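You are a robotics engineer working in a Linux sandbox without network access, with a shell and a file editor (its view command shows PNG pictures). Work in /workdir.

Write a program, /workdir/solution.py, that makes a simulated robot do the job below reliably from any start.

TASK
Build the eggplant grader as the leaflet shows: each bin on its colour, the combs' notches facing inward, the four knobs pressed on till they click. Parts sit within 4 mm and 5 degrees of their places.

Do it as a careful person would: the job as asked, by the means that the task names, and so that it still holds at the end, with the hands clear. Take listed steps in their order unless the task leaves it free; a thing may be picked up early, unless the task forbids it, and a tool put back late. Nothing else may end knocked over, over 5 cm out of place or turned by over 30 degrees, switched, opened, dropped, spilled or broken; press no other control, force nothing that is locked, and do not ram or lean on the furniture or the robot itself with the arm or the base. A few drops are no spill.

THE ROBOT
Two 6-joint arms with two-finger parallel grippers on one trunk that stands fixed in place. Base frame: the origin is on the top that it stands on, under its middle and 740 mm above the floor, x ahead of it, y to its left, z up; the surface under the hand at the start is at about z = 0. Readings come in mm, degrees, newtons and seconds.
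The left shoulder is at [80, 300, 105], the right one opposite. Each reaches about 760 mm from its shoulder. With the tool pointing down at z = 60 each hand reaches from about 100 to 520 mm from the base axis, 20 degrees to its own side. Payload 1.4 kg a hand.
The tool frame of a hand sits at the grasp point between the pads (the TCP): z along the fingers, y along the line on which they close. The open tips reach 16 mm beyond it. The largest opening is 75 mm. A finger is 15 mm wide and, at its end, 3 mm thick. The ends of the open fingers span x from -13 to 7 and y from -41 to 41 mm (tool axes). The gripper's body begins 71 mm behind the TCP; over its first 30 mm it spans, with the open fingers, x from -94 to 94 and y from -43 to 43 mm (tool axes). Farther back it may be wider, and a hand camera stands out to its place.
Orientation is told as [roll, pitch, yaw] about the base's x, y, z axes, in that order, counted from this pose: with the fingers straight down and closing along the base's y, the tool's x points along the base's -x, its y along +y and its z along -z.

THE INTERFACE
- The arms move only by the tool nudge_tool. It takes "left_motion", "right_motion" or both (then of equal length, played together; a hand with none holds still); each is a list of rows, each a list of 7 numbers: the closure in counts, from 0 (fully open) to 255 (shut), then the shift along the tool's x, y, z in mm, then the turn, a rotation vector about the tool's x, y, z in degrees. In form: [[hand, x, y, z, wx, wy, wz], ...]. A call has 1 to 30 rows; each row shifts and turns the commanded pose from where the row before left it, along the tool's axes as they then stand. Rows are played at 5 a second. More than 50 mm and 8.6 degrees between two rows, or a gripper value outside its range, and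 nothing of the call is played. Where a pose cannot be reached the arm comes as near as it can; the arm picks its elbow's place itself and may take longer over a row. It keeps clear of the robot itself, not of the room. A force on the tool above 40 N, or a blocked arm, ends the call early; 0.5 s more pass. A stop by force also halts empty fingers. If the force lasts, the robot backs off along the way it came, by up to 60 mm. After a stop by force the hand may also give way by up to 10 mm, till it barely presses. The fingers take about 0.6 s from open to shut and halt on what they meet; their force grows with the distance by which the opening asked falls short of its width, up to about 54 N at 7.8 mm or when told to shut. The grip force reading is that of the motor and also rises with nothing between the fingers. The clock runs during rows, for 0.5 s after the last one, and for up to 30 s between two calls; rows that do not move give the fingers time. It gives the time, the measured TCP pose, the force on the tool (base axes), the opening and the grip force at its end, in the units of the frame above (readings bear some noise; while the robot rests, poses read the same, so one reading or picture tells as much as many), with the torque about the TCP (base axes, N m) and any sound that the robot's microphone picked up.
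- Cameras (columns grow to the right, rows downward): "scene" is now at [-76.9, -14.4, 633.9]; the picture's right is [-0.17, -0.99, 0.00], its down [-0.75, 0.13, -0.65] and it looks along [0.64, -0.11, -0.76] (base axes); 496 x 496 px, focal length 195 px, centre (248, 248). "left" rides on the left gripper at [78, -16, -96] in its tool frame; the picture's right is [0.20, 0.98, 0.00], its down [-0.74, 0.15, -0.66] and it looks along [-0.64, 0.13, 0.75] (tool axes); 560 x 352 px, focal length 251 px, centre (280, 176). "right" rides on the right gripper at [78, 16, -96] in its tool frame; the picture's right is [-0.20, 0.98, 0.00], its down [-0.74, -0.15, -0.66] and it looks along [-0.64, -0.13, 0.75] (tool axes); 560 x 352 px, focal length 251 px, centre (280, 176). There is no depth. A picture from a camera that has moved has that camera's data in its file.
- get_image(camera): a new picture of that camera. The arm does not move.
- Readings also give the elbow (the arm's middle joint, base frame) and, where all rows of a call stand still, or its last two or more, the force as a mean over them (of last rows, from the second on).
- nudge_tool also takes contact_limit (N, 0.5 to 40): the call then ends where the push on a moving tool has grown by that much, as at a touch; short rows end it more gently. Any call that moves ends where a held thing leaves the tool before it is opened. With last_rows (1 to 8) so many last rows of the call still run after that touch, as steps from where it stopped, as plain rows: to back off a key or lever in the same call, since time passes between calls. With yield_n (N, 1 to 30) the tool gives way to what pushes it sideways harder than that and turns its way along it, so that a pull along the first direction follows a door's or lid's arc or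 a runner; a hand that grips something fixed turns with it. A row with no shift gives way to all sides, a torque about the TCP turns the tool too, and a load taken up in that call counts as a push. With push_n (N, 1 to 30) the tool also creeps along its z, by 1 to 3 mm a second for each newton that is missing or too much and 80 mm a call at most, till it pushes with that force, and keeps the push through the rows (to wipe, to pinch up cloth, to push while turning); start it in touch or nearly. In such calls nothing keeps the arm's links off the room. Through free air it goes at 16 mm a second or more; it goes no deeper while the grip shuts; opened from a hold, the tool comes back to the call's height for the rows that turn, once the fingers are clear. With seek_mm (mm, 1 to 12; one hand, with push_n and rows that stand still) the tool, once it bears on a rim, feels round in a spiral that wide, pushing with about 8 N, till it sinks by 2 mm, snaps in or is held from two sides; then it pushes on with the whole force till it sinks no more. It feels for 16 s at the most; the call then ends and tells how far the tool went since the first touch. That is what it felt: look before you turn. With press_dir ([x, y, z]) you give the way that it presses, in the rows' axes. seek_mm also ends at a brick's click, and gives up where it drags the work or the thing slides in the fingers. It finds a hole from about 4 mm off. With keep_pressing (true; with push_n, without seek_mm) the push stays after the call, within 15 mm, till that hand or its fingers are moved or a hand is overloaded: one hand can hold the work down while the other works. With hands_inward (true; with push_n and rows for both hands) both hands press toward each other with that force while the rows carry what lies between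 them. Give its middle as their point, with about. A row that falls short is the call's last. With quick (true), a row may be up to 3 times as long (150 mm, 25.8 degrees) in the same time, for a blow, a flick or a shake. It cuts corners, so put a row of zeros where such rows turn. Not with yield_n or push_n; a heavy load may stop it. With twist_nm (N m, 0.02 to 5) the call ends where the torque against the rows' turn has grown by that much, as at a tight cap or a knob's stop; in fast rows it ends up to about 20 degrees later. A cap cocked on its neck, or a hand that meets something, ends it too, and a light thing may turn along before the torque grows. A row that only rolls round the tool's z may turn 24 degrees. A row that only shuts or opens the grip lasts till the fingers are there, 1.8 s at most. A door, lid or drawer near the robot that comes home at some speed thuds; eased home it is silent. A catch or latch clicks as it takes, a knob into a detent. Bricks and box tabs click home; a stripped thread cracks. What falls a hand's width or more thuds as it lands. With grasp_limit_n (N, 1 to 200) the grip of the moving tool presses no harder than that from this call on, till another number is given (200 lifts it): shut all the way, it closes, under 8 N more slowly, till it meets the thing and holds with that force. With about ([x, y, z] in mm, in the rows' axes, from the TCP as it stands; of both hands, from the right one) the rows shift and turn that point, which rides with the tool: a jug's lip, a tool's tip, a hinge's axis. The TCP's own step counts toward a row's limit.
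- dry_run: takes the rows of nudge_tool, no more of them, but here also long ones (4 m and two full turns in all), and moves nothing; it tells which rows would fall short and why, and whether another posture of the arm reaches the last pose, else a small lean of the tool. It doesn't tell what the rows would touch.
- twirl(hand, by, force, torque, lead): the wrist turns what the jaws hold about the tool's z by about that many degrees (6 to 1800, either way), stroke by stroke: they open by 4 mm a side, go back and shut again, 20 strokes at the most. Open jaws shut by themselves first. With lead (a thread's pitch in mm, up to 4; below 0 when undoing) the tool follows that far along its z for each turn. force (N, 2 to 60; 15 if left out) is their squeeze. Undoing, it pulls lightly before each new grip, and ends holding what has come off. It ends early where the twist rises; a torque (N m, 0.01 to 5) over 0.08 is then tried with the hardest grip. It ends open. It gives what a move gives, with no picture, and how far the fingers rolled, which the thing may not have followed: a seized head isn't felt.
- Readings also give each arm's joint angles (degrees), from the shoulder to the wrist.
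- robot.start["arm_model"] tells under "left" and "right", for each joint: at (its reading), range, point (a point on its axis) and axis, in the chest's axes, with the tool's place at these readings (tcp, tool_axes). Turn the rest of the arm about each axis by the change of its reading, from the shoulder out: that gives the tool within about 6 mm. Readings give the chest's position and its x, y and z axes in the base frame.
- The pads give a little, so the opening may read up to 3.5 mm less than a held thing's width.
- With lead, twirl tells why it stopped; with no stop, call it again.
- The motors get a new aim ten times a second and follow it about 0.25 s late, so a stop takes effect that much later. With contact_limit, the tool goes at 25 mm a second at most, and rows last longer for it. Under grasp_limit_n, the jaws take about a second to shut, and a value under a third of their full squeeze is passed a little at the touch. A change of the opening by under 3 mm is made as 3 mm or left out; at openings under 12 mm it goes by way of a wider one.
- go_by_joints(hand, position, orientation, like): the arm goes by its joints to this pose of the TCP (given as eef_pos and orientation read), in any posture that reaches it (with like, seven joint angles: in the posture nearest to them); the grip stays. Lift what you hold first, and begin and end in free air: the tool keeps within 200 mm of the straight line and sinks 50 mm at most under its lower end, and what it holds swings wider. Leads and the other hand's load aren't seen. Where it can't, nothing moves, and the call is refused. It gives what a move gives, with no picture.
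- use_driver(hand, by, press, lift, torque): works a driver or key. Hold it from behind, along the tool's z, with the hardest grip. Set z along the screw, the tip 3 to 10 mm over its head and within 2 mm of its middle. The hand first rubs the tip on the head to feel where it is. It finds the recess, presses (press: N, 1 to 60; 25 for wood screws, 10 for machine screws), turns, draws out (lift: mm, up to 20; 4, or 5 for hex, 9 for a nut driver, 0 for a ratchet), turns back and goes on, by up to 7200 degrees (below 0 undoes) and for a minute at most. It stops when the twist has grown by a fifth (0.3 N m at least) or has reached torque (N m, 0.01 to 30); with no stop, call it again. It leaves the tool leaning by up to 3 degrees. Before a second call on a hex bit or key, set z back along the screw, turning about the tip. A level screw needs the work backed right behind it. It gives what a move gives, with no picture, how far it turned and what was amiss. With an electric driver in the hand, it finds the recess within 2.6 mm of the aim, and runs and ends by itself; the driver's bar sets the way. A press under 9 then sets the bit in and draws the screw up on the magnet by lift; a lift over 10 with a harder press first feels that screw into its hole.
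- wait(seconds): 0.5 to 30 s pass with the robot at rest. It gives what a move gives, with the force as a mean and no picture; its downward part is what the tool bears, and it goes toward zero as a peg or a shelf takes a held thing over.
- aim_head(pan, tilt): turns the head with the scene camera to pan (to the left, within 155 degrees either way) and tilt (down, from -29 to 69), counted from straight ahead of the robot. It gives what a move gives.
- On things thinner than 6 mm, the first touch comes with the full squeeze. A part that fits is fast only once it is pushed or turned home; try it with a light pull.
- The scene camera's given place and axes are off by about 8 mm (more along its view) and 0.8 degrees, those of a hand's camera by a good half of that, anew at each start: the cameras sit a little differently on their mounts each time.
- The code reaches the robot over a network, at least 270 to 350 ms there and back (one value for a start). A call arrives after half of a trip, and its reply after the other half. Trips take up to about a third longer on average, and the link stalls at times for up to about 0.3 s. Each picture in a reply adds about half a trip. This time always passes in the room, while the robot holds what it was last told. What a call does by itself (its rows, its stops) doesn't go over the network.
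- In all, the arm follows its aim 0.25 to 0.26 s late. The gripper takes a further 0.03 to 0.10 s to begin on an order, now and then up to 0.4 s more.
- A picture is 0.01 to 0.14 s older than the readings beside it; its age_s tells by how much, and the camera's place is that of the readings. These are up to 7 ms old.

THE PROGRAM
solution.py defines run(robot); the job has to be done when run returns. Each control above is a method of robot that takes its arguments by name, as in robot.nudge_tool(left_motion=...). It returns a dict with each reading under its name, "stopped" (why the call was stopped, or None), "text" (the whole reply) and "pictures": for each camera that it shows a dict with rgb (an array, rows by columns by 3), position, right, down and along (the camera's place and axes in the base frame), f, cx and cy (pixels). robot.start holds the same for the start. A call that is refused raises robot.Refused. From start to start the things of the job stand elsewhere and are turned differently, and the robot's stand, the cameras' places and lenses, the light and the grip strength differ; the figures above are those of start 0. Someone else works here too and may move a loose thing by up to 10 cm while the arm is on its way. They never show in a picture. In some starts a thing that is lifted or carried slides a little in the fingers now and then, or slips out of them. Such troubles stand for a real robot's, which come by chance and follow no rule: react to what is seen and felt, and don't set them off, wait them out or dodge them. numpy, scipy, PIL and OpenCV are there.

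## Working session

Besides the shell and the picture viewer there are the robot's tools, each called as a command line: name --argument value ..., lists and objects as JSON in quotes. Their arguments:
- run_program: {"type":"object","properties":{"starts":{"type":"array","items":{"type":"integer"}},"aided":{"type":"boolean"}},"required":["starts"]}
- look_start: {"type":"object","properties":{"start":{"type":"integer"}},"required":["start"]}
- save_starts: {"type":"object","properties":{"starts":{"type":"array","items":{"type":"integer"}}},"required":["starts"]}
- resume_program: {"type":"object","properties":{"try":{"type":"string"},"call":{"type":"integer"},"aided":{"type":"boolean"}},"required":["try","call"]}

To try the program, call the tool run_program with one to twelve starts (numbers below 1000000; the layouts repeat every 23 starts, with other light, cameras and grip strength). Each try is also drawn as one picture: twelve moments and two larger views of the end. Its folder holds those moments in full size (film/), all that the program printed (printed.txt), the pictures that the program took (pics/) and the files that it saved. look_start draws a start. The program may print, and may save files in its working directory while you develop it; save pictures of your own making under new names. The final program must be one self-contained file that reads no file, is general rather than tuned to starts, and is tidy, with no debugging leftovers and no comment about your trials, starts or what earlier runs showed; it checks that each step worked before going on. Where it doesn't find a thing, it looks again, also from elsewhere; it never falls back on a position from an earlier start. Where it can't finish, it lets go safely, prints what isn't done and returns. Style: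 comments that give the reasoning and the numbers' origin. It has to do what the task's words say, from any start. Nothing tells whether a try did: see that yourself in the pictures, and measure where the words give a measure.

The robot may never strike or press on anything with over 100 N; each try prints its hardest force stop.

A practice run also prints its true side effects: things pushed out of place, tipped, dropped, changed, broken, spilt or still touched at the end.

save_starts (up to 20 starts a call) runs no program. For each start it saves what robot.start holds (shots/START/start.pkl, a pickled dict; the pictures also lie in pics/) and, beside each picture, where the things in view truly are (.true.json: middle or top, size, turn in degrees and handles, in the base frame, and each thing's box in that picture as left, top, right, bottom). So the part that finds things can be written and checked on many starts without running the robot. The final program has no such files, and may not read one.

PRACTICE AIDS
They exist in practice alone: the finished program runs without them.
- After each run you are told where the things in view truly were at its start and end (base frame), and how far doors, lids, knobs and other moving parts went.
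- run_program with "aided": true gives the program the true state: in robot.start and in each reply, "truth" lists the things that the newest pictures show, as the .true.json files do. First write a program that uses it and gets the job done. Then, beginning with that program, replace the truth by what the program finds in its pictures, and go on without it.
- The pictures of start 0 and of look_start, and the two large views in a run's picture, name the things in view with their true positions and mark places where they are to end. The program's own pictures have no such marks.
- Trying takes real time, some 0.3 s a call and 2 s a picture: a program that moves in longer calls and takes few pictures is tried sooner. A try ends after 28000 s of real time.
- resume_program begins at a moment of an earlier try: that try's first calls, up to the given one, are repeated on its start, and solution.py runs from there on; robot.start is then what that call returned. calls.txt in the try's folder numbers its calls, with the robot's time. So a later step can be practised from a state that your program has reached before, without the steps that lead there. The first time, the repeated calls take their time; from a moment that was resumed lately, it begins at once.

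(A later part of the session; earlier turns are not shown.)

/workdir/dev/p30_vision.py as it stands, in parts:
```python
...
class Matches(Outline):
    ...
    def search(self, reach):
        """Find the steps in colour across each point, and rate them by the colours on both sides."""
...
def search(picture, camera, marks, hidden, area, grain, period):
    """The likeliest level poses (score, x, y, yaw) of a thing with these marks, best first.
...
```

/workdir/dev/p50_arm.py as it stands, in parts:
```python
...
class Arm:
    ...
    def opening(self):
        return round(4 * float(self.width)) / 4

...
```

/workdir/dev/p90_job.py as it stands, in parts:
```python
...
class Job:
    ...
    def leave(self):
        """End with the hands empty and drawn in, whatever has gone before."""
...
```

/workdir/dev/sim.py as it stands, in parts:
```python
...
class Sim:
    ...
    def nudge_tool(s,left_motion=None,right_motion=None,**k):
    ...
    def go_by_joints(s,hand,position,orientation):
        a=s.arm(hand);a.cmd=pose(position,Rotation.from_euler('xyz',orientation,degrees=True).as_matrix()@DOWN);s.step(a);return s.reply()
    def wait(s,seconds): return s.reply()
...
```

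```bash
cd /workdir && cat dev/p70_plan.py
```

```text
# ---------------------------------------------------------------------------
# Planning: keeping clear, routes, views and grasps
# ---------------------------------------------------------------------------

FREE_AREA = ((-330, 665), (-580, 480))     # clear of the walls; so is the table around things that lie beyond
WALL_GAP = 38.0                            # mm: the table ends some 28 short of a wall, and things stand 10 within
TRAVEL_GAP = 15.0                          # mm: more than a moving arm strays from its path
REST = np.array([0.0, -33.0, 104.0, 63.0, 90.0, 0.0])      # the hand drawn in, 260 mm up
JOINT_WEIGHT = np.array([7.0, 7.0, 6.0, 3.5, 3.5, 2.0])    # about the mm that a degree moves the hand

Move = namedtuple("Move", "cost arm grasp alike seat")


def above_table(arm, tools, opening):
    """At which of these tool poses the hand stays off the table.  Its corners stand out of its balls by a fifth."""
    balls = hand_balls(arm.name, opening)
    return (placed(tools, balls)[..., 2] - 1.2 * balls[:, 3]).min(1) > 0.5


class Planner:
    def __init__(self, world):
        self.world, self.random = world, world.random
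        self.area = np.array(FREE_AREA, float).T

    def clearance(self, arm, q, *args, **options):
        return self.gaps(arm, q, *args, **options).min(1)

    def gaps(self, arm, q, opening=None, ignore=(), floor=0.0, others=None):
        """For joint angles (n, 6): how far the arm and its load are from each obstacle, up to 30 mm.

        others: the balls of the other arm, if not as it stands.
        """
        world, q = self.world, np.reshape(q, (-1, 6))
        if len(q) > 200:
            return np.concatenate([self.gaps(arm, part, opening, ignore, floor, others)
                                   for part in np.array_split(q, len(q) // 200 + 1)])
        hand = hand_balls(arm.name, opening or arm.opening())
        if arm.held and arm.held not in ignore:
            load = apply(arm.held.relative(), arm.held.grips.outline)
            hand = np.r_[hand, np.c_[load, np.zeros(len(load))]]
        T, points, axes = arm.chain(q)
        links, in_hand = link_balls(points, axes), placed(T, hand)
        centres = np.concatenate([links[:, 2:, :3], in_hand], 1)
        radii = np.r_[link_balls(*chain(arm.name, REST)[1:])[2:, 3] + 8, hand[:, 3] + 4 * (hand[:, 3] > 0)]
        bodies = [(t.shape, t.pose()) for t in world.known() if t.parent is not arm and t not in ignore]
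        hulls = [apply(T, shape.hull()) for shape, T in bodies]
        for t in world.known():
            if t.confirmed and not t.parent and t.name != "leaflet":
                corners = apply(t.pose(), t.shape.hull())[:, :2]
                more = 10 if t.fallen else WALL_GAP                        # what has fallen may overhang the edge
                self.area = [np.minimum(self.area[0], corners.min(0) - more), np.maximum(self.area[1], corners.max(0) + more)]
        inside = np.minimum(centres[..., :2] - self.area[0], self.area[1] - centres[..., :2]).min(-1)
        drawn_in = np.linalg.norm(centres[..., :2] - ARM_AXIS[arm.name][:2], axis=2) < 260
        inside[drawn_in & (centres[..., 2] > 220)] = 99.0                  # where the arm swings at rest
        above = centres[..., 2] - floor * (np.arange(len(radii)) > 2)      # the upper arm cannot rise
        gaps = [(above - radii).min(1), (inside - radii).min(1)]
        for (shape, T), hull in zip(bodies, hulls):
            low, high = hull.min(0), hull.max(0)
            near = np.nonzero(centres[..., 2] - radii < high[2] + 30)
            some, reach = centres[near], radii[near[1]] + 30
            rows = ((some[:, :2] > low[:2] - reach[:, None]) & (some[:, :2] < high[:2] + reach[:, None])).all(1)
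            gaps.append(np.full(len(q), 30.0))
            np.minimum.at(gaps[-1], near[0][rows], shape.distance(apply(inv(T), some[rows]), reach[rows]) - reach[rows] + 30)
        own = np.linalg.norm(in_hand[:, ::3, None] - links[:, None, :6, :3], axis=3) - hand[::3, 3, None] - links[:, None, :6, 3]
        body = np.minimum(own.min((1, 2), initial=99) - 5, (world.stand.distance(centres, radii + 55) - radii).min(1))
        # The robot keeps clear of itself by a coarser model, which begins to refuse poses some 20 mm out.
        body = np.maximum(body - 20, np.minimum(body, 2 + body / 10))
        others = world.other(arm).balls() if others is None else others
        others = others[(others[:, 3] > 0) | (np.arange(len(others)) % 4 == 0)]
        rows = (radii > 0) | (np.arange(len(radii)) % 4 == 0)
        apart = cdist(centres[:, rows].reshape(-1, 3), others[:, :3]) - others[:, 3]
        apart = apart.min(1).reshape(len(q), rows.sum()) - radii[rows]
        return np.minimum(np.stack(gaps + [body, apart.min(1) - 10], 1), 30.0)

    # --- routes

    def route(self, arm, goal, floor):
        """Corners of a path in joint space that keeps clear, or None.  It may begin and end in a tight spot."""
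        start = arm.joints()
        ends = fk(arm.name, [start, goal])[:, :3, 3]
        tight = np.minimum(self.gaps(arm, [start, goal], floor=floor) - 2, TRAVEL_GAP / 2)
        if self.clearance(arm, goal, floor=-10) < 0:
            return None

        def free(q):
            far = cdist(fk(arm.name, q)[:, :3, 3], ends)
            return self.gaps(arm, q, floor=floor) >= np.minimum(TRAVEL_GAP, (tight + 0.2 * far[..., None]).min(1))

        def passable(a, b):
            q = np.linspace(a, b, int(sweep(arm.name, a, b) / 9) + 3)
            return free(q[2::5]).all() and free(q).all()

        if passable(start, goal):
            return [goal]
        for count, width in ((60, 1.0), (250, 2.0), (500, 3.0)):
            nodes = start + self.random.uniform(-0.4, 1.4, (count, 1)).clip(0, 1) * (goal - start)
            nodes[:, 1:4] += self.random.uniform(0, 0.9, (count, 1)) * (REST - nodes)[:, 1:4]
            nodes += width * self.random.normal(size=(count, 6)) * [4, 4, 4, 6, 6, 8]
            nodes = nodes[joint_room(nodes) > 2]
            nodes = np.r_[[start, goal], nodes[self.clearance(arm, nodes, floor=floor) > TRAVEL_GAP + 5]]
            lengths = cdist(nodes * JOINT_WEIGHT, nodes * JOINT_WEIGHT) + 60
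            lengths[0, 1] = lengths[1, 0] = np.inf
            checked = set()
            for _ in range(count):                 # only the edges of the shortest path so far are checked
                before, path = dijkstra(lengths, indices=0, return_predecessors=True)[1], [1]
                while before[path[0]] >= 0:
                    path.insert(0, before[path[0]])
                if len(path) == 1:
                    break
                for a, b in zip(path, path[1:]):
                    if (a, b) not in checked and not passable(nodes[a], nodes[b]):
                        lengths[a, b] = lengths[b, a] = np.inf
                        break
                    checked.add((a, b))
                else:
                    return list(nodes[path[1:]])
        return None

    def way_out(self, arm, T, least):
        """The tool pose straight above T, by least or more, from which the arm can best travel."""
        heights = least + np.arange(0, 90, 10.0)
        q = arm.solve(np.array([raised(T, height) for height in heights]))
        count = max(int(np.cumprod(joint_room(q) > 1).sum()), 1)
        room = self.clearance(arm, np.nan_to_num(q[:count]))
        return raised(T, heights[np.argmax(np.minimum(room, TRAVEL_GAP + 3) - 0.02 * heights[:count])])

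    # --- views

    def _clear_ones(self, arm, q, **options):
        q = q[(joint_room(q) > 4) & (np.abs(q[:, 0]) < 100)]
        return q[self.clearance(arm, q, **options) >= TRAVEL_GAP + 5] if len(q) else q

    def views(self, arm, target, distances, unlike=(), **options):
        """Joint angles, in the clear, at which the target lies in the picture's free half, beyond the fingers.

        unlike: places of cameras from which these have to be well apart, as seen from the target.
        """
        count, picture = 5000, arm.picture
        pixels = self.random.uniform([picture.centre[0] - 110, 50], [picture.centre[0] + 110, 130], (count, 2))
        cameras = np.tile(np.eye(4), (count, 1, 1))
        cameras[:, :3, :3] = Rotation.from_quat(self.random.normal(size=(count, 4))).as_matrix()
        sight = np.einsum("nij,nj->ni", cameras[:, :3, :3], unit(picture.rays(pixels)))
        cameras[:, :3, 3] = target - sight * self.random.uniform(*distances, (count, 1))
        new = (sight @ unit(target - np.reshape(unlike, (-1, 3))).T < np.cos(np.radians(32))).all(1)
        return self._clear_ones(arm, arm.solve(cameras[new & (sight[:, 2] < -0.1)] @ inv(arm.lens())), **options)

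    def blur(self, eye, thing, ends):
        """For each (point, other thing): how unsure a picture leaves the point's place on the other (3 x 3)."""
        world = self.world
        outline = world.outline(eye, [thing] + list({other for _, other in ends if other}))
        known = np.diag(spread(4, 4, 3, 3) ** -2)
        well_inside = eye.picture.inside(outline.pixels, 25)      # the view will not be just as planned

        def unsure(what, frame):
            rows = (outline.body == world.numbers([what])[0]) & well_inside
            return np.linalg.inv(outline.information(rows, frame) + known)[:3, :3]

        frames = [inv(eye.camera()) @ pose(apply(thing.pose(), point)) for point, _ in ends]
        return np.array([unsure(thing, frame) + (unsure(other, frame) if other else 0)
                         for frame, (_, other) in zip(frames, ends)])

    def best_views(self, arm, targets, distances, thing, ends, besides=None, unlike=(), **options):
        """Views of these targets; first those that add most to what the camera besides shows of the ends."""
        given = np.linalg.inv(self.blur(besides, thing, ends)) if besides else 0

        def rated(q):
            with arm.imagined_at(q):
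                unsure = np.linalg.inv(np.linalg.inv(self.blur(arm, thing, ends)) + given)
            way = np.linalg.norm((q - arm.joints()) * JOINT_WEIGHT)
            return np.einsum("nii,i->", unsure, [1, 1, 0.4]) * (1 + way / 1500), tuple(q)

        views = np.concatenate([self.views(arm, target, distances, unlike, **options) for target in targets])
        best = sorted(map(rated, self.random.permutation(views)[:50 if besides else 30]))
        for width in (5.0, 3.0) if besides and best else ():
            near = np.repeat([q for _, q in best[:3]], 20, axis=0) + self.random.normal(0, width, (20 * len(best[:3]), 6))
            best = sorted(best + list(map(rated, self.random.permutation(self._clear_ones(arm, near, **options))[:18])))
        return [np.array(q) for _, q in best]

    # --- grasps

    def _strain(self, arm, tools, lift):
        """A cost for working at these tool poses, by the nearness of joint stops; infinite if out of reach.

        The fingers have to point downward, and one that lies under the part is a last resort.
        """
        room = np.min([joint_room(arm.solve(T)) for T in (tools, backed(tools), raised(tools, lift))], 0)
        costs = 2 * ramp(room, 18, 3) ** 2 + 12 * (np.abs(tools[:, 2, 1]) > 0.75)
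        return np.where((room > 3) & (tools[:, 2, 2] < -0.48), costs, np.inf)

    def _crowding(self, arm, tools, part, opening, failures=()):
        """A cost for the nearness of other things to the hand, at these poses and on the way there.

        Each time that no Move was found, they may be nearer: the hand's balls stand out of it by up to 8 mm.
        """
        least = max(2.0 - 2 * failures.count(None), -8.0)
        q = arm.solve(np.array([backed(tools, back) for back in (0, 20, BACK_OFF)]))
        with self.world.other(arm).imagined_at(REST):
            others = self.world.other(arm).balls()[:3]
        room = self.clearance(arm, q, opening, [part], floor=-8, others=others).reshape(3, -1).min(0)
        return np.where((room > least) & above_table(arm, tools, opening),
                        2 * ramp(room, 9, 2) + 3 * np.maximum(2 - room, 0), np.inf)

    def _taking(self, arm, part, T):
        """Costs of the grasps for a part at T, the things around left aside."""
        return part.grips.costs + self._strain(arm, T @ part.grips.poses, 35)

    def _costs(self, arm, part, taking, seat):
        """Costs [alike, grasp] of putting a part into a seat, added to those of taking it."""
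        there = seat.pose() @ part.grips.alike[:, None] @ part.grips.poses
        # A rod that was taken from one side and is put down from the other has its fingers askew.
        costs = taking + (there[..., 2, 1] / 0.6) ** 2
        costs[np.isfinite(costs)] += self._strain(arm, there[np.isfinite(costs)], seat.lift)
        return costs

    def ease(self, part, T, seat):
        return min(self._costs(arm, part, self._taking(arm, part, T), seat).min() for arm in self.world.arms)

    def direct(self, part, T, seat, failures=()):
        """The cheapest Move that takes a part from T to a seat in one grasp, or None.  It avoids grasps that have failed."""
        grips, moves = part.grips, []
        for arm in self.world.arms:
            taking = np.where(above_table(arm, T @ grips.poses, grips.wide), self._taking(arm, part, T), np.inf)
            costs = self._costs(arm, part, taking, seat)
            for grasp in (failed.grasp for failed in failures if failed and failed.arm is arm):
                costs += 3 * np.exp(-np.linalg.norm(grips.poses[:, :3, :3] - grasp[:3, :3], axis=(1, 2)) ** 2 / 0.2)
            usable = np.argsort(costs.min(0))[:min(np.isfinite(costs.min(0)).sum(), 250)]
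            if not len(usable):
                continue
            costs = costs[:, usable] + self._crowding(arm, T @ grips.poses[usable], part, grips.wide, failures)
            best = np.argsort(costs, axis=None)[:min(np.isfinite(costs).sum(), 250)]
            if not len(best):
                continue
            alike, grasp = np.unravel_index(best, costs.shape)
            there = seat.pose() @ grips.alike[alike] @ grips.poses[usable[grasp]]
            total = costs[alike, grasp] + self._crowding(arm, there, part, grips.loose)
            k = total.argmin()
            if np.isfinite(total[k]):
                moves.append(Move(total[k], arm, grips.poses[usable[grasp[k]]], grips.alike[alike[k]], seat))
        return min(moves, key=lambda move: move.cost, default=None)

    def free_spots(self, part, count):
        """Seats for a part on the table, with room around."""
        world, height = self.world, -part.shape.low[2]
        spots = np.array([flat(*v, height) for v in self.random.uniform([110, -480, 0], [540, 380, 360], (count, 3))])
        points = placed(spots, part.grips.outline)
        room = np.min([shape.distance(apply(inv(T), points), 40).min(1) for shape, T in
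                       [(t.shape, t.pose()) for t in world.known() if t is not part] + [(world.stand, np.eye(4))]], 0)
        room = np.minimum(room, (np.array(FREE_AREA)[:, 1] - 30 - points[..., :2]).min((1, 2)))
        return [Seat([part], None, T, 0.0, [((0, 0, 0), None)], (12.0, 12.0))
                for T in spots[(room > 25) & (points[..., 0].min(1) > 40)]]

    def put_down_spot(self, arm):
        """The nearest good Seat on the table for what the arm holds, or None.  It need not be upright there."""
        part, spots, costs = arm.held, [], []
        grasp, balls = inv(part.relative()), hand_balls(arm.name, part.grips.loose)
        for spot in self.free_spots(part, 1500):
            tilt = self.random.choice([0, 25, 60, 90, 120]) if part.topples else 0
            drop = max(1.5 - placed(spot.tilted(tilt, 0).T @ grasp, balls)[:, 2].min(), 0)      # the hand may reach below it
            spots.append(spot.tilted(tilt, drop))
            costs.append(tilt / 45 + drop / 3)
        tools = np.reshape([spot.T for spot in spots], (-1, 4, 4)) @ grasp
        costs = costs + self._strain(arm, tools, 35) + np.linalg.norm(tools[:, :3, 3] - arm.pose()[:3, 3], axis=1) / 200
        return next((spots[k] for k in np.argsort(costs)[:60] if np.isfinite(costs[k])
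                     and np.isfinite(self._crowding(arm, tools[[k]], part, part.grips.loose))), None)

    def tip(self, part):
        """A Move that rolls a toppled part past its point of balance (45 degrees) and lets it fall on its foot,
        or else one that lays it on its side where that can be done.  The hand leans by 75 degrees at the most."""
        T, options, takings = part.pose(), [], {}
        for arm in self.world.arms:
            costs = takings[arm] = self._taking(arm, part, T)
            tools = T @ part.grips.poses[np.isfinite(costs)]
            if len(tools):
                costs[np.isfinite(costs)] += self._crowding(arm, tools, part, part.grips.wide, part.failures)
        for spot in self.free_spots(part, 8000 // len(part.grips.alike)):
            tilt, drop = self.random.uniform([10, 1], [36, 10])
            tipped, laid = spot.tilted(tilt, drop), spot.tilted(90 + (T[2, 2] < -0.7) * tilt, drop / 2)
            for seat, later in ((tipped, 0), (laid, 6 + self.ease(part, spot.tilted(90, 0).T, tipped))):
                now = min(self._costs(arm, part, taking, seat).min() for arm, taking in takings.items())
                options.append((now + later + tilt / 15 + drop / 3, seat))
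        options.sort(key=lambda pair: pair[0])
        moves = (self.direct(part, T, seat, part.failures) for cost, seat in options[:200] if np.isfinite(cost))
        return next(filter(None, moves), None)

    def move(self, part, seat):
        """The next Move toward a seat: there, or to a spot on the table from which it can be taken anew."""
        if part.toppled():
            return self.tip(part)
        T = part.pose()
        best = self.direct(part, T, seat, part.failures)
        if best and best.cost < 6:
            return best

        def promise(spot):
            return self.ease(part, T, spot) + self.ease(part, spot.pose(), seat)

        spots = self.free_spots(part, 3000 if len(part.grips.alike) < 3 else 100)
        for hope, k in sorted((promise(spot), k) for k, spot in enumerate(spots))[:12]:
            if best and hope + 4 > best.cost:
                break
            first, second = self.direct(part, T, spots[k], part.failures), self.direct(part, spots[k].pose(), seat)
            if first and second and (not best or first.cost + second.cost + 4 < best.cost):
                best = first._replace(cost=first.cost + second.cost + 4)
        return best
```

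```bash
cd /workdir && grep -h -i "out of reach" runs/0*/log.txt 2>/dev/null | cut -c1-420 | head -6; echo; grep -l -i "out of reach" runs/0*/log.txt | tr '\n' ' '; echo; cat dev/debug.py; sed -n 1,194p dev/p10_kin.py | grep -n -A12 -E "^JOINT_RANGE|^RANGE|def joint_room|^LIMIT"
```

```text
[344 p0 3s] CALL nudge_tool None None right hand out of reach, approached as far as the arm can: row 3 (row 3: the arm would meet the other arm; short by 12.0 mm and 3.0 degrees) | right joints allow a turn about the tool's z of: [10.0, 0.0]
[347 p0 4s] CALL nudge_tool None None right hand out of reach, approached as far as the arm can: row 1 (row 1: the arm would meet the other arm; short by 11.0 mm and 3.0 degrees) | right joints allow a turn about the tool's z of: [10.0, 0.0]
[350 p0 5s] CALL nudge_tool None None right hand out of reach, approached as far as the arm can: row 1 (row 1: the arm would meet the other arm; short by 11.0 mm and 3.0 degrees) | right joints allow a turn about the tool's z of: [10.0, 0.0]
[472 p153 992s] CALL nudge_tool None right hand out of reach, approached as far as the arm can: row 2 (row 2: the arm would meet the robot's body; short by 4.0 mm and 0.0 degrees)
[473 p153 993s] CALL nudge_tool None right hand out of reach, approached as far as the arm can: row 1 (row 1: the arm would meet the robot's body; short by 11.0 mm and 0.0 degrees)
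[58 p20 137s] CALL nudge_tool None right hand out of reach, approached as far as the arm can: row 4 (row 4: the arm would meet the robot's body; short by 3.0 mm and 1.0 degrees)

runs/021_start0/log.txt runs/026_start18/log.txt runs/027_start41/log.txt runs/027_start43/log.txt runs/029_start46/log.txt runs/029_start57/log.txt runs/029_start64/log.txt runs/030_start79/log.txt runs/036_start107/log.txt runs/036_start110/log.txt runs/036_start112/log.txt 


# ===== development only =====
import pickle, time, os, traceback
np.set_printoptions(precision=1, suppress=True, linewidth=200)
exec(open('/workdir/dev/draw.py').read())
DBG = dict(n=0, calls=0, t0=time.time(), pics=0)
def log(*a):
    print('[%d p%d %.0fs]' % (DBG['calls'], DBG['n'], time.time() - DBG['t0']), *a, file=DBG.setdefault('f', open('log.txt', 'a')), flush=True)
def state(w):
    own = w.things + w.arms
    return dict(x=w.belief.x.copy(), P=w.belief.P.copy(),
                things=[(own.index(t.parent) if t.parent else None, t.anchor, t.confirmed, t.missed) for t in w.things], viewpoints=[list(t.viewpoints) for t in w.things], at_work=[own.index(t) for t in w.at_work],
                arms=[dict({k: np.copy(getattr(a, k)) for k in ('read', 'moments', 'lead', 'lag', 'command', 'given_mount')}, lift=a.lift, lifting=a.lifting, held_width=a.held_width, width=a.width, closure=a.closure,
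                           command_known=a.command_known, held=own.index(a.held) if a.held else None) for a in w.arms], head=w.head.picture.camera)
def set_state(w, s):
    own = w.things + w.arms
    w.belief.x, w.belief.P = s['x'].copy(), s['P'].copy()
    for t, (p, a, c, m) in zip(w.things, s['things']):
        t.parent, t.anchor, t.confirmed, t.missed = (None if p is None else own[p]), a, c, m
    for t, v in zip(w.things, s.get('viewpoints', [[]] * 99)): t.viewpoints = list(v)
    w.at_work = [own[i] for i in s.get('at_work', [])]
    for a, d in zip(w.arms, s['arms']):
        for k, v in d.items(): setattr(a, k, v)
        a.held = None if d['held'] is None else own[d['held']]
    w.head.picture.camera = s['head']
def begin(robot, resume=None):
    '''resume: (run folder name, calls)'''
    spy = Spy(robot)
    if resume:
        d = '/workdir/runs/' + resume[0]
        spy.start = pickle.load(open(d + '/start.pkl' if os.path.exists(d + '/start.pkl') else '/workdir/shots/%s/start.pkl' % d.split('start')[1], 'rb'))
    pickle.dump({k: v for k, v in spy.start.items()}, open('start.pkl', 'wb'))
    job = Job(spy)
    if resume:
        f = d + ('/after_%03d.pkl' % resume[1] if len(resume) == 2 else '/snap/%03d_after.pkl' % resume[2])
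        set_state(job.world, pickle.load(open(f, 'rb'))); DBG['calls'] = resume[1]
    pickle.dump(state(job.world), open('first.pkl', 'wb')); DBG['world'] = job.world
    return job
def checkpoint(w):
    pickle.dump(state(w), open('after_%03d.pkl' % DBG['calls'], 'wb'))
class Spy:
    def __init__(s, r): s.r = r; s.start = r.start; s.Refused = r.Refused
    def __getattr__(s, name):
        def call(**k):
            DBG['calls'] += 1
            if DBG['calls'] > globals().get('CAP', 1500): raise RuntimeError('call cap')
            r = getattr(s.r, name)(**k); DBG['last'] = r
            if r.get('stopped') or 'out of reach' in r['text'] or 'heard' in r['text']: log('CALL', name, r.get('stopped'), ' | '.join(l for l in r['text'].split('\n') if not l.startswith(('left_', 'right_', 'chest', 'head', 't:', 'left j', 'right j')))[:400])
            return r
        return call
def wrap_method(cls, name, after=None, before=None):
    f = getattr(cls, name)
    def g(self, *a, **k):
        if before: before(self, *a, **k)
        r = f(self, *a, **k)
        if after: after(self, r, *a, **k)
        return r
    setattr(cls, name, g)
def _snap(w, r, eye):
    DBG['n'] += 1
    os.makedirs('snap', exist_ok=True)
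    d = DBG['last']['pictures'][eye.name]
    pickle.dump(dict(state=state(w), eye=eye.name, pic=d, calls=DBG['calls'], truth=DBG['last'].get('truth')), open('snap/%03d.pkl' % DBG['n'], 'wb'))
def _after(w, eye):
    pickle.dump(state(w), open('snap/%03d_after.pkl' % DBG['n'], 'wb'))
def short(t): return t.name.replace(' ', '')[:7]
TRUE_NAME = {'bin': 'size bin', 'comb': ('tall comb', 'short comb'), 'rod': 'grading rod', 'bar': 'keeper bar', 'knob': 'push knob'}
def versus(w, part, truth):
    '''true middle in the base's axes, estimate minus truth'''
    if isinstance(truth, dict): truth = truth.get('things')
    for t in truth or []:
        if t['name'] == 'grader base': DBG['base'] = t
    if not truth or 'base' not in DBG or not part.found(): return ''
    B = flat(*DBG['base']['centre'][:2], DBG['base']['yaw']); mine = inv(w.things[1].pose()) @ part.pose()
    mid = apply(mine, (part.shape.low + part.shape.high) / 2)
    c = [(np.linalg.norm(apply(inv(B), t['centre']) - mid), i) for i, t in enumerate(truth) if t['name'] in TRUE_NAME[part.name.split()[-1]]]
    if not c or min(c)[0] > 40: return ''
    t = truth[min(c)[1]]; true = apply(inv(B), t['centre'])
    zs = apply(mine, part.shape.hull())[:, 2]
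    return 'TRUE %s z%s tilt %s | est-true %s z %.1f %.1f' % (true, t['foot_top_z'], t['tilt'], mid - true, zs.min(), zs.max())
def _study(w, r, eye):
    for a in w.arms:
        if a.held: DBG['part'] = a.held
    v = versus(w, DBG['part'], DBG['last'].get('truth')) if 'part' in DBG else ''
    if v: log('        ', v)
    _after(w, eye); log('  look', eye.name, ' '.join(short(t) for t in w.things if t.seen), 'MISSED ' + ' '.join(short(t) for t in w.things if t.missed) if any(t.missed for t in w.things) else '')
def _find(w, r, eye, t, *a, **k):
    _after(w, eye)
    if r: log('  found', t.name, eye.name, '%.2f' % r, t.pose()[:3, 3], '%.0f' % yaw_of(t.pose()))
if not globals().get('OFFLINE'):
    wrap_method(World, 'snap', _snap)
    wrap_method(World, 'study', _study)
    wrap_method(World, 'find', _find)
    wrap_method(World, 'sight_fingers', lambda w, r, arm: (_after(w, arm), log('  fingers', arm.name, r, w.belief.x[arm.mount])))
    wrap_method(World, 'align', lambda w, r, eye, t: (_after(w, eye), log('  align', eye.name, '%.2f' % r, w.belief.x[eye.offset], t.pose()[:3, 3])))
    _bp = best_pose
    def best_pose(gl, shape, *a):
        T, score = _bp(gl, shape, *a)
        log('  guess %.2f' % score, np.array([100 * g.score(T[None], 1.6)[0] for g in gl]).astype(int), apply(T, shape.middle()), 'yaw %.0f' % yaw_of(T), 'up', 10 * T[2, :3])
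        return T, score
    def _located(s, r, part):
        _after(s.world, None); log(' LOCATED' if r else ' NOT LOCATED', part.name, versus(s.world, part, DBG['last'].get('truth')))
    wrap_method(Scout, 'locate', _located, before=lambda s, part: log(' locate', part.name, part.last_pose[:3, 3]))
    wrap_method(World, 'verify', lambda w, r, eye, t: r and (_after(w, eye), log('  confirmed', t.name, t.pose()[:3, 3], '%.0f' % yaw_of(t.pose()))))
    wrap_method(Planner, 'route', lambda p, r, arm, goal, *a, **k: log('  route', arm.name, None if r is None else len(r), fk(arm.name, goal)[:3, 3]))
    wrap_method(Mishap, '__init__', lambda e, r, *a: log('MISHAP', *a))
def tool_info(T):
    return 'lean %.0f' % np.degrees(np.arccos(-T[2, 2]))
def _go(a, r, T, **k):
    d = difference(a.pose(), T)
    log('    go', a.name, r, 'err', d, 'F', a.force, 'w %.1f' % a.width)
def _ends_in(s, r, T):
    log('   ENDS IN', r, s.miss(T).ravel())
if not globals().get('OFFLINE'):
    wrap_method(Fitter, 'install', before=lambda f, part, seat: log('INSTALL', part.name, part.pose()[:3, 3], '->', seat.pose()[:3, 3]))
    wrap_method(Planner, 'move', lambda p, r, part, seat, *a: log(' move', None if not r else '%s cost %.1f %s %s grasp %s %s' % (r.arm.name, r.cost, 'direct' if r.seat is seat else 'via %s' % r.seat.T[:2, 3], tool_info(part.pose() @ r.grasp), apply(r.grasp, PINCH * UP), tool_info(r.seat.pose() @ r.alike @ r.grasp))))
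    wrap_method(Arm, 'go', _go)
    wrap_method(Seat, 'ends_in', _ends_in)
    wrap_method(Fitter, '_sink', lambda f, r, part, arm, seat, end, miss: r and log('   HELD BACK', end, seat.miss(part.pose()).ravel()))
    wrap_method(Fitter, '_post_watcher', lambda f, r, part, arm, seat, unlike=(): len(unlike) and log('   REPOST', r))
    wrap_method(Fitter, '_hover', lambda f, r, part, arm, seat, end, miss, eye: log('   hover', end, 'aim', miss[end], 'is', seat.miss(part.pose()).ravel()))
    wrap_method(Fitter, '_take_hold', before=lambda f, arm, part, move: log('  held width %.1f' % arm.width, untwist(inv(arm.pose()) @ part.pose() @ move.grasp)))
    wrap_method(World, 'verdict', lambda w, r, eye, part, seat: r and log(' verdict' if r > 0 else ' AGAINST', eye.name, part.name, versus(w, part, DBG['last'].get('truth'))))
    wrap_method(Fitter, 'inspect', lambda f, r, seats, *a: log(' SITS', [bool(s.part) for s in seats]))
    wrap_method(Fitter, 'install', lambda f, r, part, seat: pickle.dump(state(f.world), open('after_%03d.pkl' % DBG['calls'], 'wb')))
# ----- event recorder: everything that changes the belief, so that runs can be replayed offline
EVENTS = []
def _ref(w, v):
    own = w.things + w.arms + [w.head, w]
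    for i, o in enumerate(own):
        if v is o: return ('@', i)
    if isinstance(v, Move): return ('@move', _ref(w, v.arm), v.grasp, v.alike)
    if isinstance(v, list) and v and isinstance(v[0], Thing): return ('@list', [_ref(w, t) for t in v])
    if isinstance(v, dict): return {k: x for k, x in v.items() if k not in ('pictures', 'truth', 'text')}
    if isinstance(v, Fitter): return ('@fitter',)
    if isinstance(v, Seat): return None
    return v
def _deref(job, v):
    w = job.world
    if isinstance(v, tuple) and v and isinstance(v[0], str):
        if v[0] == '@': return (w.things + w.arms + [w.head, w])[v[1]]
        if v[0] == '@move': return Move(0, _deref(job, v[1]), v[2], v[3], None)
        if v[0] == '@list': return [_deref(job, t) for t in v[1]]
        if v[0] == '@fitter': return job.fitter
    return v
def record(cls, name):
    f = getattr(cls, name)
    def g(self, *a, **k):
        w = DBG.get('world')
        if w and not DBG.get('depth'):
            EVENTS.append(dict(name=name, args=[_ref(w, v) for v in (self,) + a], kw={n: _ref(w, v) for n, v in k.items()}, calls=DBG['calls'], n=DBG['n'],
                               held=[_ref(w, x.held) for x in w.arms], at_work=[_ref(w, t) for t in w.at_work],
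                               found=[t.anchor is not None for t in w.things], confirmed=[t.confirmed for t in w.things]))
        DBG['depth'] = DBG.get('depth', 0) + 1
        try: return f(self, *a, **k)
        finally: DBG['depth'] -= 1
    setattr(cls, name, g)
if not globals().get('OFFLINE'):
    for c, names in ((World, 'note snap study find verify verdict align sight_fingers'), (Fitter, '_take_hold'), (Thing, 'put attach loosen rests_at forget')):
        for name in names.split(): record(c, name)
def save_events():
    pickle.dump(EVENTS, open('events.pkl', 'wb'))

def shifted(T, d): return pose(T[:3, 3] + d, T[:3, :3])
def tool_pose(p, yaw=0.0, lean=0.0, roll=0.0): return pose(p, rot("z", yaw) @ rot("y", -lean) @ rot("x", roll) @ DOWN)
185:def joint_room(q):
186-    """Degrees left to the nearest joint stop, or to a stretched elbow; -99 if out of reach."""
187-    low = np.maximum(Q_LOW, [-140, -50, FOREARM_KINK + 14, -88, 20, -118])
188-    high = np.minimum(Q_HIGH, [140, 100, 165, 88, 160, 118])
189-    return np.nan_to_num(np.minimum(q - low, high - q).min(-1), nan=-99.0)
190-
191-
192-def read_pose(reading, hand):
193-    R = Rotation.from_euler("xyz", reading[hand + "_orientation"], degrees=True).as_matrix()
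194-    return pose(reading[hand + "_eef_pos"], R @ DOWN)
```

```bash
cd /workdir && cat > solution.py <<'E'
def run(robot):
    s = robot.start
    print(s["text"][:900])
    for k in ("left_eef_pos", "left_orientation", "left_wrist_force", "left_joint angles", "left_width", "stopped"):
        print(k, s.get(k))
    print(s.get("arm_model", {}).get("left") if "arm_model" in s else None)
    r = robot.wait(seconds=1)
    print(r["text"][:600])
E
```

```text
(no output)
```

resume_program --try "038_start136" --call 685 --aided true

```text
start 136: the program ran to its end; ended at 1440 s after 1 calls; force stops 0; side effects: gr knob0 is still touched; picture: runs/039_start136/film.png
truly, at the start (base frame, mm): grader base middle [355.0, -102.0, 16.0], turned -90.0 degrees; size bin middle [269.0, -403.0, 20.0], turned -89.0 degrees; size bin middle [321.0, -318.0, 20.0], turned -91.0 degrees; size bin middle [385.0, -548.0, 20.0], turned 6.0 degrees; size bin middle [542.0, -491.0, 20.0], turned 71.0 degrees; tall comb middle [309.0, 208.0, 72.0], turned -91.0 degrees; keeper bar middle [229.0, 355.0, 7.0], turned -49.0 degrees; short comb middle [308.0, 154.0, 60.0], turned -91.0 degrees; keeper bar middle [387.0, 356.0, 7.0], turned 152.0 degrees; grading rod middle [536.0, 233.0, 18.0], turned -167.0 degrees; grading rod middle [567.0, 240.0, 18.0], turned -167.0 degrees; grading rod middle [597.0, 247.0, 18.0], turned -167.0 degrees; grading rod middle [627.0, 253.0, 18.0], turned -167.0 degrees; push knob middle [202.0, -79.0, 9.0], turned 47.0 degrees; push knob middle [517.0, -76.0, 9.0], turned -169.0 degrees; push knob middle [126.0, -127.0, 9.0], turned 97.0 degrees
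truly, at the end (base frame, mm): grader base middle [355.0, -102.0, 16.0], turned -90.0 degrees; size bin middle [355.0, -11.0, 32.0], turned -90.0 degrees; size bin middle [357.0, -71.0, 32.0], turned -90.0 degrees; size bin middle [356.0, -132.0, 32.0], turned 90.0 degrees; size bin middle [354.0, -194.0, 32.0], turned 90.0 degrees; tall comb middle [356.0, 37.0, 76.0], turned -90.0 degrees; keeper bar middle [354.0, -240.0, 99.0], turned 90.0 degrees; short comb middle [355.0, -241.0, 64.0], turned -90.0 degrees; keeper bar middle [356.0, 37.0, 124.0], turned 90.0 degrees; grading rod middle [416.0, -102.0, 97.0], turned 35.0 degrees; grading rod middle [293.0, -104.0, 97.0], turned 26.0 degrees; grading rod middle [376.0, -102.0, 97.0], turned 32.0 degrees; grading rod middle [335.0, -102.0, 97.0], turned 168.0 degrees; push knob middle [450.0, 37.0, 141.0], turned 136.0 degrees; push knob middle [449.0, -241.0, 116.0], turned 33.0 degrees; push knob middle [261.0, -241.0, 116.0], turned 86.0 degrees
t: 1438.0
left_eef_pos: [443.1, 38.2, 140.6]
left_orientation: [0.8, -27.6, 2.7]
left_wrist_force: [-0.2, 0.0, 24.6]
left_ft_torque: [-0.06, -0.25, 0.0]
left_width: 17.9
left_finger_force: 54.4
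left_joint angles: [37.6, 32.4, 0.0, 60.1, 66.3, 108.1, 37.1]
left_elbow: [187.9, 200.9, 328.0]
left hand out of reach, approached as far as the arm can: row 1 (row 1: the arm would meet the other arm; short by 10.0 mm and 2.0 degrees)
right_eef_pos: [466.8, -65.9, 205.8]
right_orientation: [-61.3, -47.5, 128.3]
right_wrist_force: [-0.5, 0.8, -0.1]
right_ft_torque: [0.01, 0.02, -0.02]
right_width: 14.8
right_finger_force: 0.0
right_joint angles: [21.3, -0.5, 0.0, 115.0, -0.7, 53.5, -53.5]
right_elbow: [76.0, -294.1, 369.1]
left joints allow a turn about the tool's z of: [0.0, -80.0]
chest position: [-0.1, 0.1, 105.0]
chest axes: [[1.0, 0.0, 0.0004], [0.0, 1.0, 0.0], [-0.0004, 0.0, 1.0]]
head pan, 
left_eef_pos [443.1, 38.2, 140.6]
left_orientation [0.8, -27.6, 2.7]
left_wrist_force [-0.2, 0.0, 24.6]
left_joint angles [37.6, 32.4, 0.0, 60.1, 66.3, 108.1, 37.1]
left_width 17.9
stopped None
{'at': [0.4, 25.19, 0.0, 75.85, 79.88, 89.79, 0.43], 'range': [[-148.0, 173.0], [-88.0, 118.0], [0.0, 0.0], [2.0, 175.0], [-88.0, 88.0], [2.0, 178.0], [-118.0, 118.0]], 'point': [[60.0, 300.0, -40.9], [80.0, 299.8, 0.0], [80.0, 299.8, 0.0], [192.3, 299.1, 238.9], [444.3, 297.3, 250.9], [482.6, 297.0, 176.3], [442.5, 297.2, 141.6]], 'axis': [[0.0, 0.0, -1.0], [0.007, 1.0, 0.0], [0.0, 0.0, 0.0], [0.007, 1.0, 0.0], [0.007, 1.0, 0.0], [0.9998, -0.007, -0.0161], [0.0162, 0.0036, 0.9999]], 'slides': [False, False, False, False, False, False, False], 'tcp': [396.4, 296.7, 11.3], 'tool_axes': [[-0.9999, -0.0005, 0.0162], [-0.0005, 1.0, -0.0036], [-0.0162, -0.0036, -0.9999]]}
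t: 1439.8
left_eef_pos: [443.1, 38.2, 140.6]
left_orientation: [0.8, -27.6, 2.7]
left_wrist_force: [-0.1, -0.3, 24.4]
left_mean force: [-0.47, -0.19, 24.9]
left_ft_torque: [0.0, -0.19, -0.01]
left_width: 17.9
left_finger_force: 54.0
left_joint angles: [37.6, 32.4, 0.0, 60.1, 66.3, 108.1, 37.1]
left_elbow: [187.9, 200.9, 328.0]
right_eef_pos: [466.8, -65.9, 205.8]
right_orientation: [-61.3, -47.5, 128.3]
right_wrist_force: [0.0, 0.1, 0.0]
right_mean force: [-0.27, 0.09, 0.01]
right_ft_torque: [-0.01, 0.05, -0.03]
right_width: 14.8
right_finger_force: 0.1
right_joint angles: [21.3, -0.5, 0.0, 11
```

```bash
cd /workdir
cat > solution.py <<'E'
def show(tag, r):
    print(tag, r["t"], r["left_eef_pos"], r["left_orientation"], r["left_wrist_force"], r["left_width"], r.get("stopped"),
          [l for l in r["text"].split("\n") if "reach" in l or "heard" in l or "went" in l])
def run(robot):
    s = robot.start
    show("start", s)
    try:
        r = robot.go_by_joints(hand="left", position=s["left_eef_pos"], orientation=s["left_orientation"])
        show("fixed", r)
    except robot.Refused as e:
        print("refused", e)
    show("wait", robot.wait(seconds=1))
    show("open", robot.nudge_tool(left_motion=[[150, 0, 0, 0, 0, 0, 0]] * 3))
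    show("back", robot.nudge_tool(left_motion=[[150, 0, 0, -6, 0, 0, 0]] * 5 + [[150, 0, 0, 0, 0, 0, 0]] * 2))
E
```

```text
(no output)
```

resume_program --try "038_start136" --call 685 --aided true

```text
start 136: the program ran to its end; ended at 1445 s after 4 calls; force stops 0; side effects: none; picture: runs/040_start136/film.png
truly, at the start (base frame, mm): grader base middle [355.0, -102.0, 16.0], turned -90.0 degrees; size bin middle [269.0, -403.0, 20.0], turned -89.0 degrees; size bin middle [321.0, -318.0, 20.0], turned -91.0 degrees; size bin middle [385.0, -548.0, 20.0], turned 6.0 degrees; size bin middle [542.0, -491.0, 20.0], turned 71.0 degrees; tall comb middle [309.0, 208.0, 72.0], turned -91.0 degrees; keeper bar middle [229.0, 355.0, 7.0], turned -49.0 degrees; short comb middle [308.0, 154.0, 60.0], turned -91.0 degrees; keeper bar middle [387.0, 356.0, 7.0], turned 152.0 degrees; grading rod middle [536.0, 233.0, 18.0], turned -167.0 degrees; grading rod middle [567.0, 240.0, 18.0], turned -167.0 degrees; grading rod middle [597.0, 247.0, 18.0], turned -167.0 degrees; grading rod middle [627.0, 253.0, 18.0], turned -167.0 degrees; push knob middle [202.0, -79.0, 9.0], turned 47.0 degrees; push knob middle [517.0, -76.0, 9.0], turned -169.0 degrees; push knob middle [126.0, -127.0, 9.0], turned 97.0 degrees
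truly, at the end (base frame, mm): grader base middle [355.0, -102.0, 16.0], turned -90.0 degrees; size bin middle [355.0, -11.0, 32.0], turned -90.0 degrees; size bin middle [357.0, -71.0, 32.0], turned -90.0 degrees; size bin middle [356.0, -132.0, 32.0], turned 90.0 degrees; size bin middle [354.0, -194.0, 32.0], turned 90.0 degrees; tall comb middle [356.0, 37.0, 76.0], turned -90.0 degrees; keeper bar middle [354.0, -240.0, 99.0], turned 90.0 degrees; short comb middle [355.0, -241.0, 64.0], turned -90.0 degrees; keeper bar middle [356.0, 37.0, 124.0], turned 90.0 degrees; grading rod middle [416.0, -102.0, 97.0], turned 35.0 degrees; grading rod middle [293.0, -104.0, 97.0], turned 25.0 degrees; grading rod middle [376.0, -102.0, 97.0], turned 32.0 degrees; grading rod middle [335.0, -102.0, 97.0], turned 168.0 degrees; push knob middle [450.0, 37.0, 141.0], turned 136.0 degrees; push knob middle [449.0, -241.0, 116.0], turned 33.0 degrees; push knob middle [261.0, -241.0, 116.0], turned 86.0 degrees
start 1438.0 [443.1, 38.2, 140.6] [0.8, -27.6, 2.7] [-0.2, 0.0, 24.6] 17.9 None ['left hand out of reach, approached as far as the arm can: row 1 (row 1: the arm would meet the other arm; short by 10.0 mm and 2.0 degrees)', 'heard: snap']
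fixed 1439.1 [447.1, 37.4, 150.4] [-0.3, -29.3, 3.6] [0.9, 0.2, 2.7] 17.9 None []
wait 1440.9 [446.8, 36.9, 150.6] [-0.4, -29.3, 3.6] [0.1, -0.2, 2.9] 17.9 None []
open 1442.5 [443.9, 38.7, 142.2] [1.0, -28.0, 2.8] [0.0, -1.2, 0.5] 31.2 None []
back 1444.8 [430.1, 38.2, 161.5] [1.2, -27.4, 2.5] [0.3, 1.2, -1.1] 31.2 None []
```

```bash
cd /workdir && python3 - <<'E'
import glob,re,numpy as np
F={}
for f in sorted(glob.glob('runs/03[0167]_start*/log.txt')):
    L=open(f).read().split('\n'); lean=None
    for i,l in enumerate(L):
        m=re.search(r' move .* lean (\d+)$',l)
        if m: lean=int(m.group(1))
        if 'heard: snap' in l:
            for k in L[i+1:i+3]:
                m=re.search(r'F \[(.*?)\]',k)
                if m: F.setdefault(f.split('/')[1],[]).append((round(float(m.group(1).split()[2])),lean)); break
for k,v in list(F.items()): print(k[4:],v,end='; ')
a=np.array([x for v in F.values() for x in v]); print('\n',len(a),np.percentile(a[:,0],[0,25,50,75,95,100]),np.percentile(a[:,1],[0,25,50,75,95,100]))
E
grep -c "does not click" runs/0*/log.txt | grep -v ":0"; grep -h "out of reach" runs/036_start1{07,10,12}/log.txt | cut -c1-200 | head -8
```

```text
start70 [(27, 15), (16, 37), (21, 22), (15, 37)]; start71 [(16, 15), (29, 37), (16, 30), (21, 45)]; start73 [(15, 15), (20, 37), (27, 22), (14, 37)]; start74 [(20, 30), (14, 15), (18, 15), (26, 30)]; start75 [(14, 15), (28, 30), (24, 30), (26, 15)]; start76 [(27, 22), (16, 22), (23, 38), (20, 30)]; start77 [(20, 15), (27, 38), (28, 30), (21, 22)]; start78 [(14, 23), (26, 23), (20, 22), (15, 23)]; start79 [(28, 23), (25, 30), (31, 30), (18, 30)]; start80 [(25, 37), (16, 23), (16, 22), (27, 45)]; start81 [(25, 15), (15, 30), (23, 15), (17, 30)]; start100 [(14, 15), (21, 22), (19, 30), (27, 22)]; start82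 [(24, 22), (15, 30), (22, 22), (15, 37)]; start83 [(16, 23), (16, 22), (16, 30), (20, 38)]; start84 [(24, 23), (15, 30), (3, 37), (23, 15)]; start85 [(14, 30), (28, 38), (23, 38), (22, 37)]; start86 [(29, 22), (28, 30), (28, 15), (22, 37)]; start87 [(28, 22), (18, 22), (23, 30), (16, 30)]; start88 [(29, 23), (16, 23), (20, 22), (22, 37)]; start89 [(22, 15), (16, 23), (25, 30), (19, 37)]; start90 [(23, 30), (16, 30), (23, 23), (29, 30)]; start91 [(20, 15), (21, 30), (24, 23), (15, 37)]; start101 [(26, 15), (22, 23), (16, 23), (22, 23)]; start102 [(21, 30), (29, 30), (22, 22), (23, 37)]; start103 [(17, 15), (25, 22), (15, 38), (26, 30)]; start104 [(22, 15), (23, 30), (24, 15), (16, 38)]; start105 [(23, 30), (19, 15), (17, 30), (24, 37)]; start106 [(15, 23), (24, 23), (20, 30), (20, 37)]; start107 [(24, 15), (20, 22), (24, 30), (19, 30)]; start108 [(29, 30), (23, 30), (24, 7), (23, 37)]; start109 [(28, 30), (20, 23), (26, 15), (16, 37)]; start110 [(15, 30), (21, 23), (26, 30), (16, 30)]; start111 [(21, 22), (25, 22), (17, 23), (14, 37)]; start112 [(20, 15), (30, 30), (24, 23), (18, 30)]; start113 [(24, 22), (26, 23), (19, 30), (20, 30)]; start114 [(20, 15), (26, 30), (25, 15), (22, 37)]; start115 [(21, 30), (21, 23), (14, 22), (26, 37)]; start116 [(21, 15), (20, 38), (16, 30), (23, 22)]; start117 [(23, 15), (21, 38), (24, 30), (21, 22)]; start118 [(19, 38), (23, 15), (29, 30), (14, 37)]; start119 [(16, 15), (20, 30), (14, 22), (25, 37)]; start120 [(20, 23), (16, 22), (22, 30), (15, 30)]; start121 [(15, 15), (20, 22), (20, 37), (22, 15)]; start122 [(26, 15), (16, 22), (14, 37), (24, 30)]; start123 [(28, 15), (29, 30), (15, 30), (20, 23)]; start130 [(18, 15), (20, 22), (16, 37), (24, 38)]; 
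 184 [ 3.   16.   21.   24.   28.85 31.  ] [ 7. 22. 30. 30. 38. 45.]
runs/029_start64/log.txt:8
[716 p227 1786s] CALL nudge_tool None left hand out of reach, approached as far as the arm can: row 1 (row 1: joint 4 at its end (1 is at the shoulder); short by 7.0 mm and 1.0 degrees)
[717 p227 1788s] CALL nudge_tool None left hand out of reach, approached as far as the arm can: row 1 (row 1: joint 4 at its end (1 is at the shoulder); short by 6.0 mm and 1.0 degrees)
[718 p227 1790s] CALL nudge_tool None left hand out of reach, approached as far as the arm can: row 1 (row 1: joint 4 at its end (1 is at the shoulder); short by 4.0 mm and 1.0 degrees)
[661 p209 1545s] CALL nudge_tool None left hand out of reach, approached as far as the arm can: row 1 (row 1: the arm would meet the robot's body; short by 4.0 mm and 1.0 degrees)
[847 p266 2111s] CALL nudge_tool None left hand out of reach, approached as far as the arm can: row 1 (row 1: the arm would meet the robot's body; short by 5.0 mm and 0.0 degrees)
```

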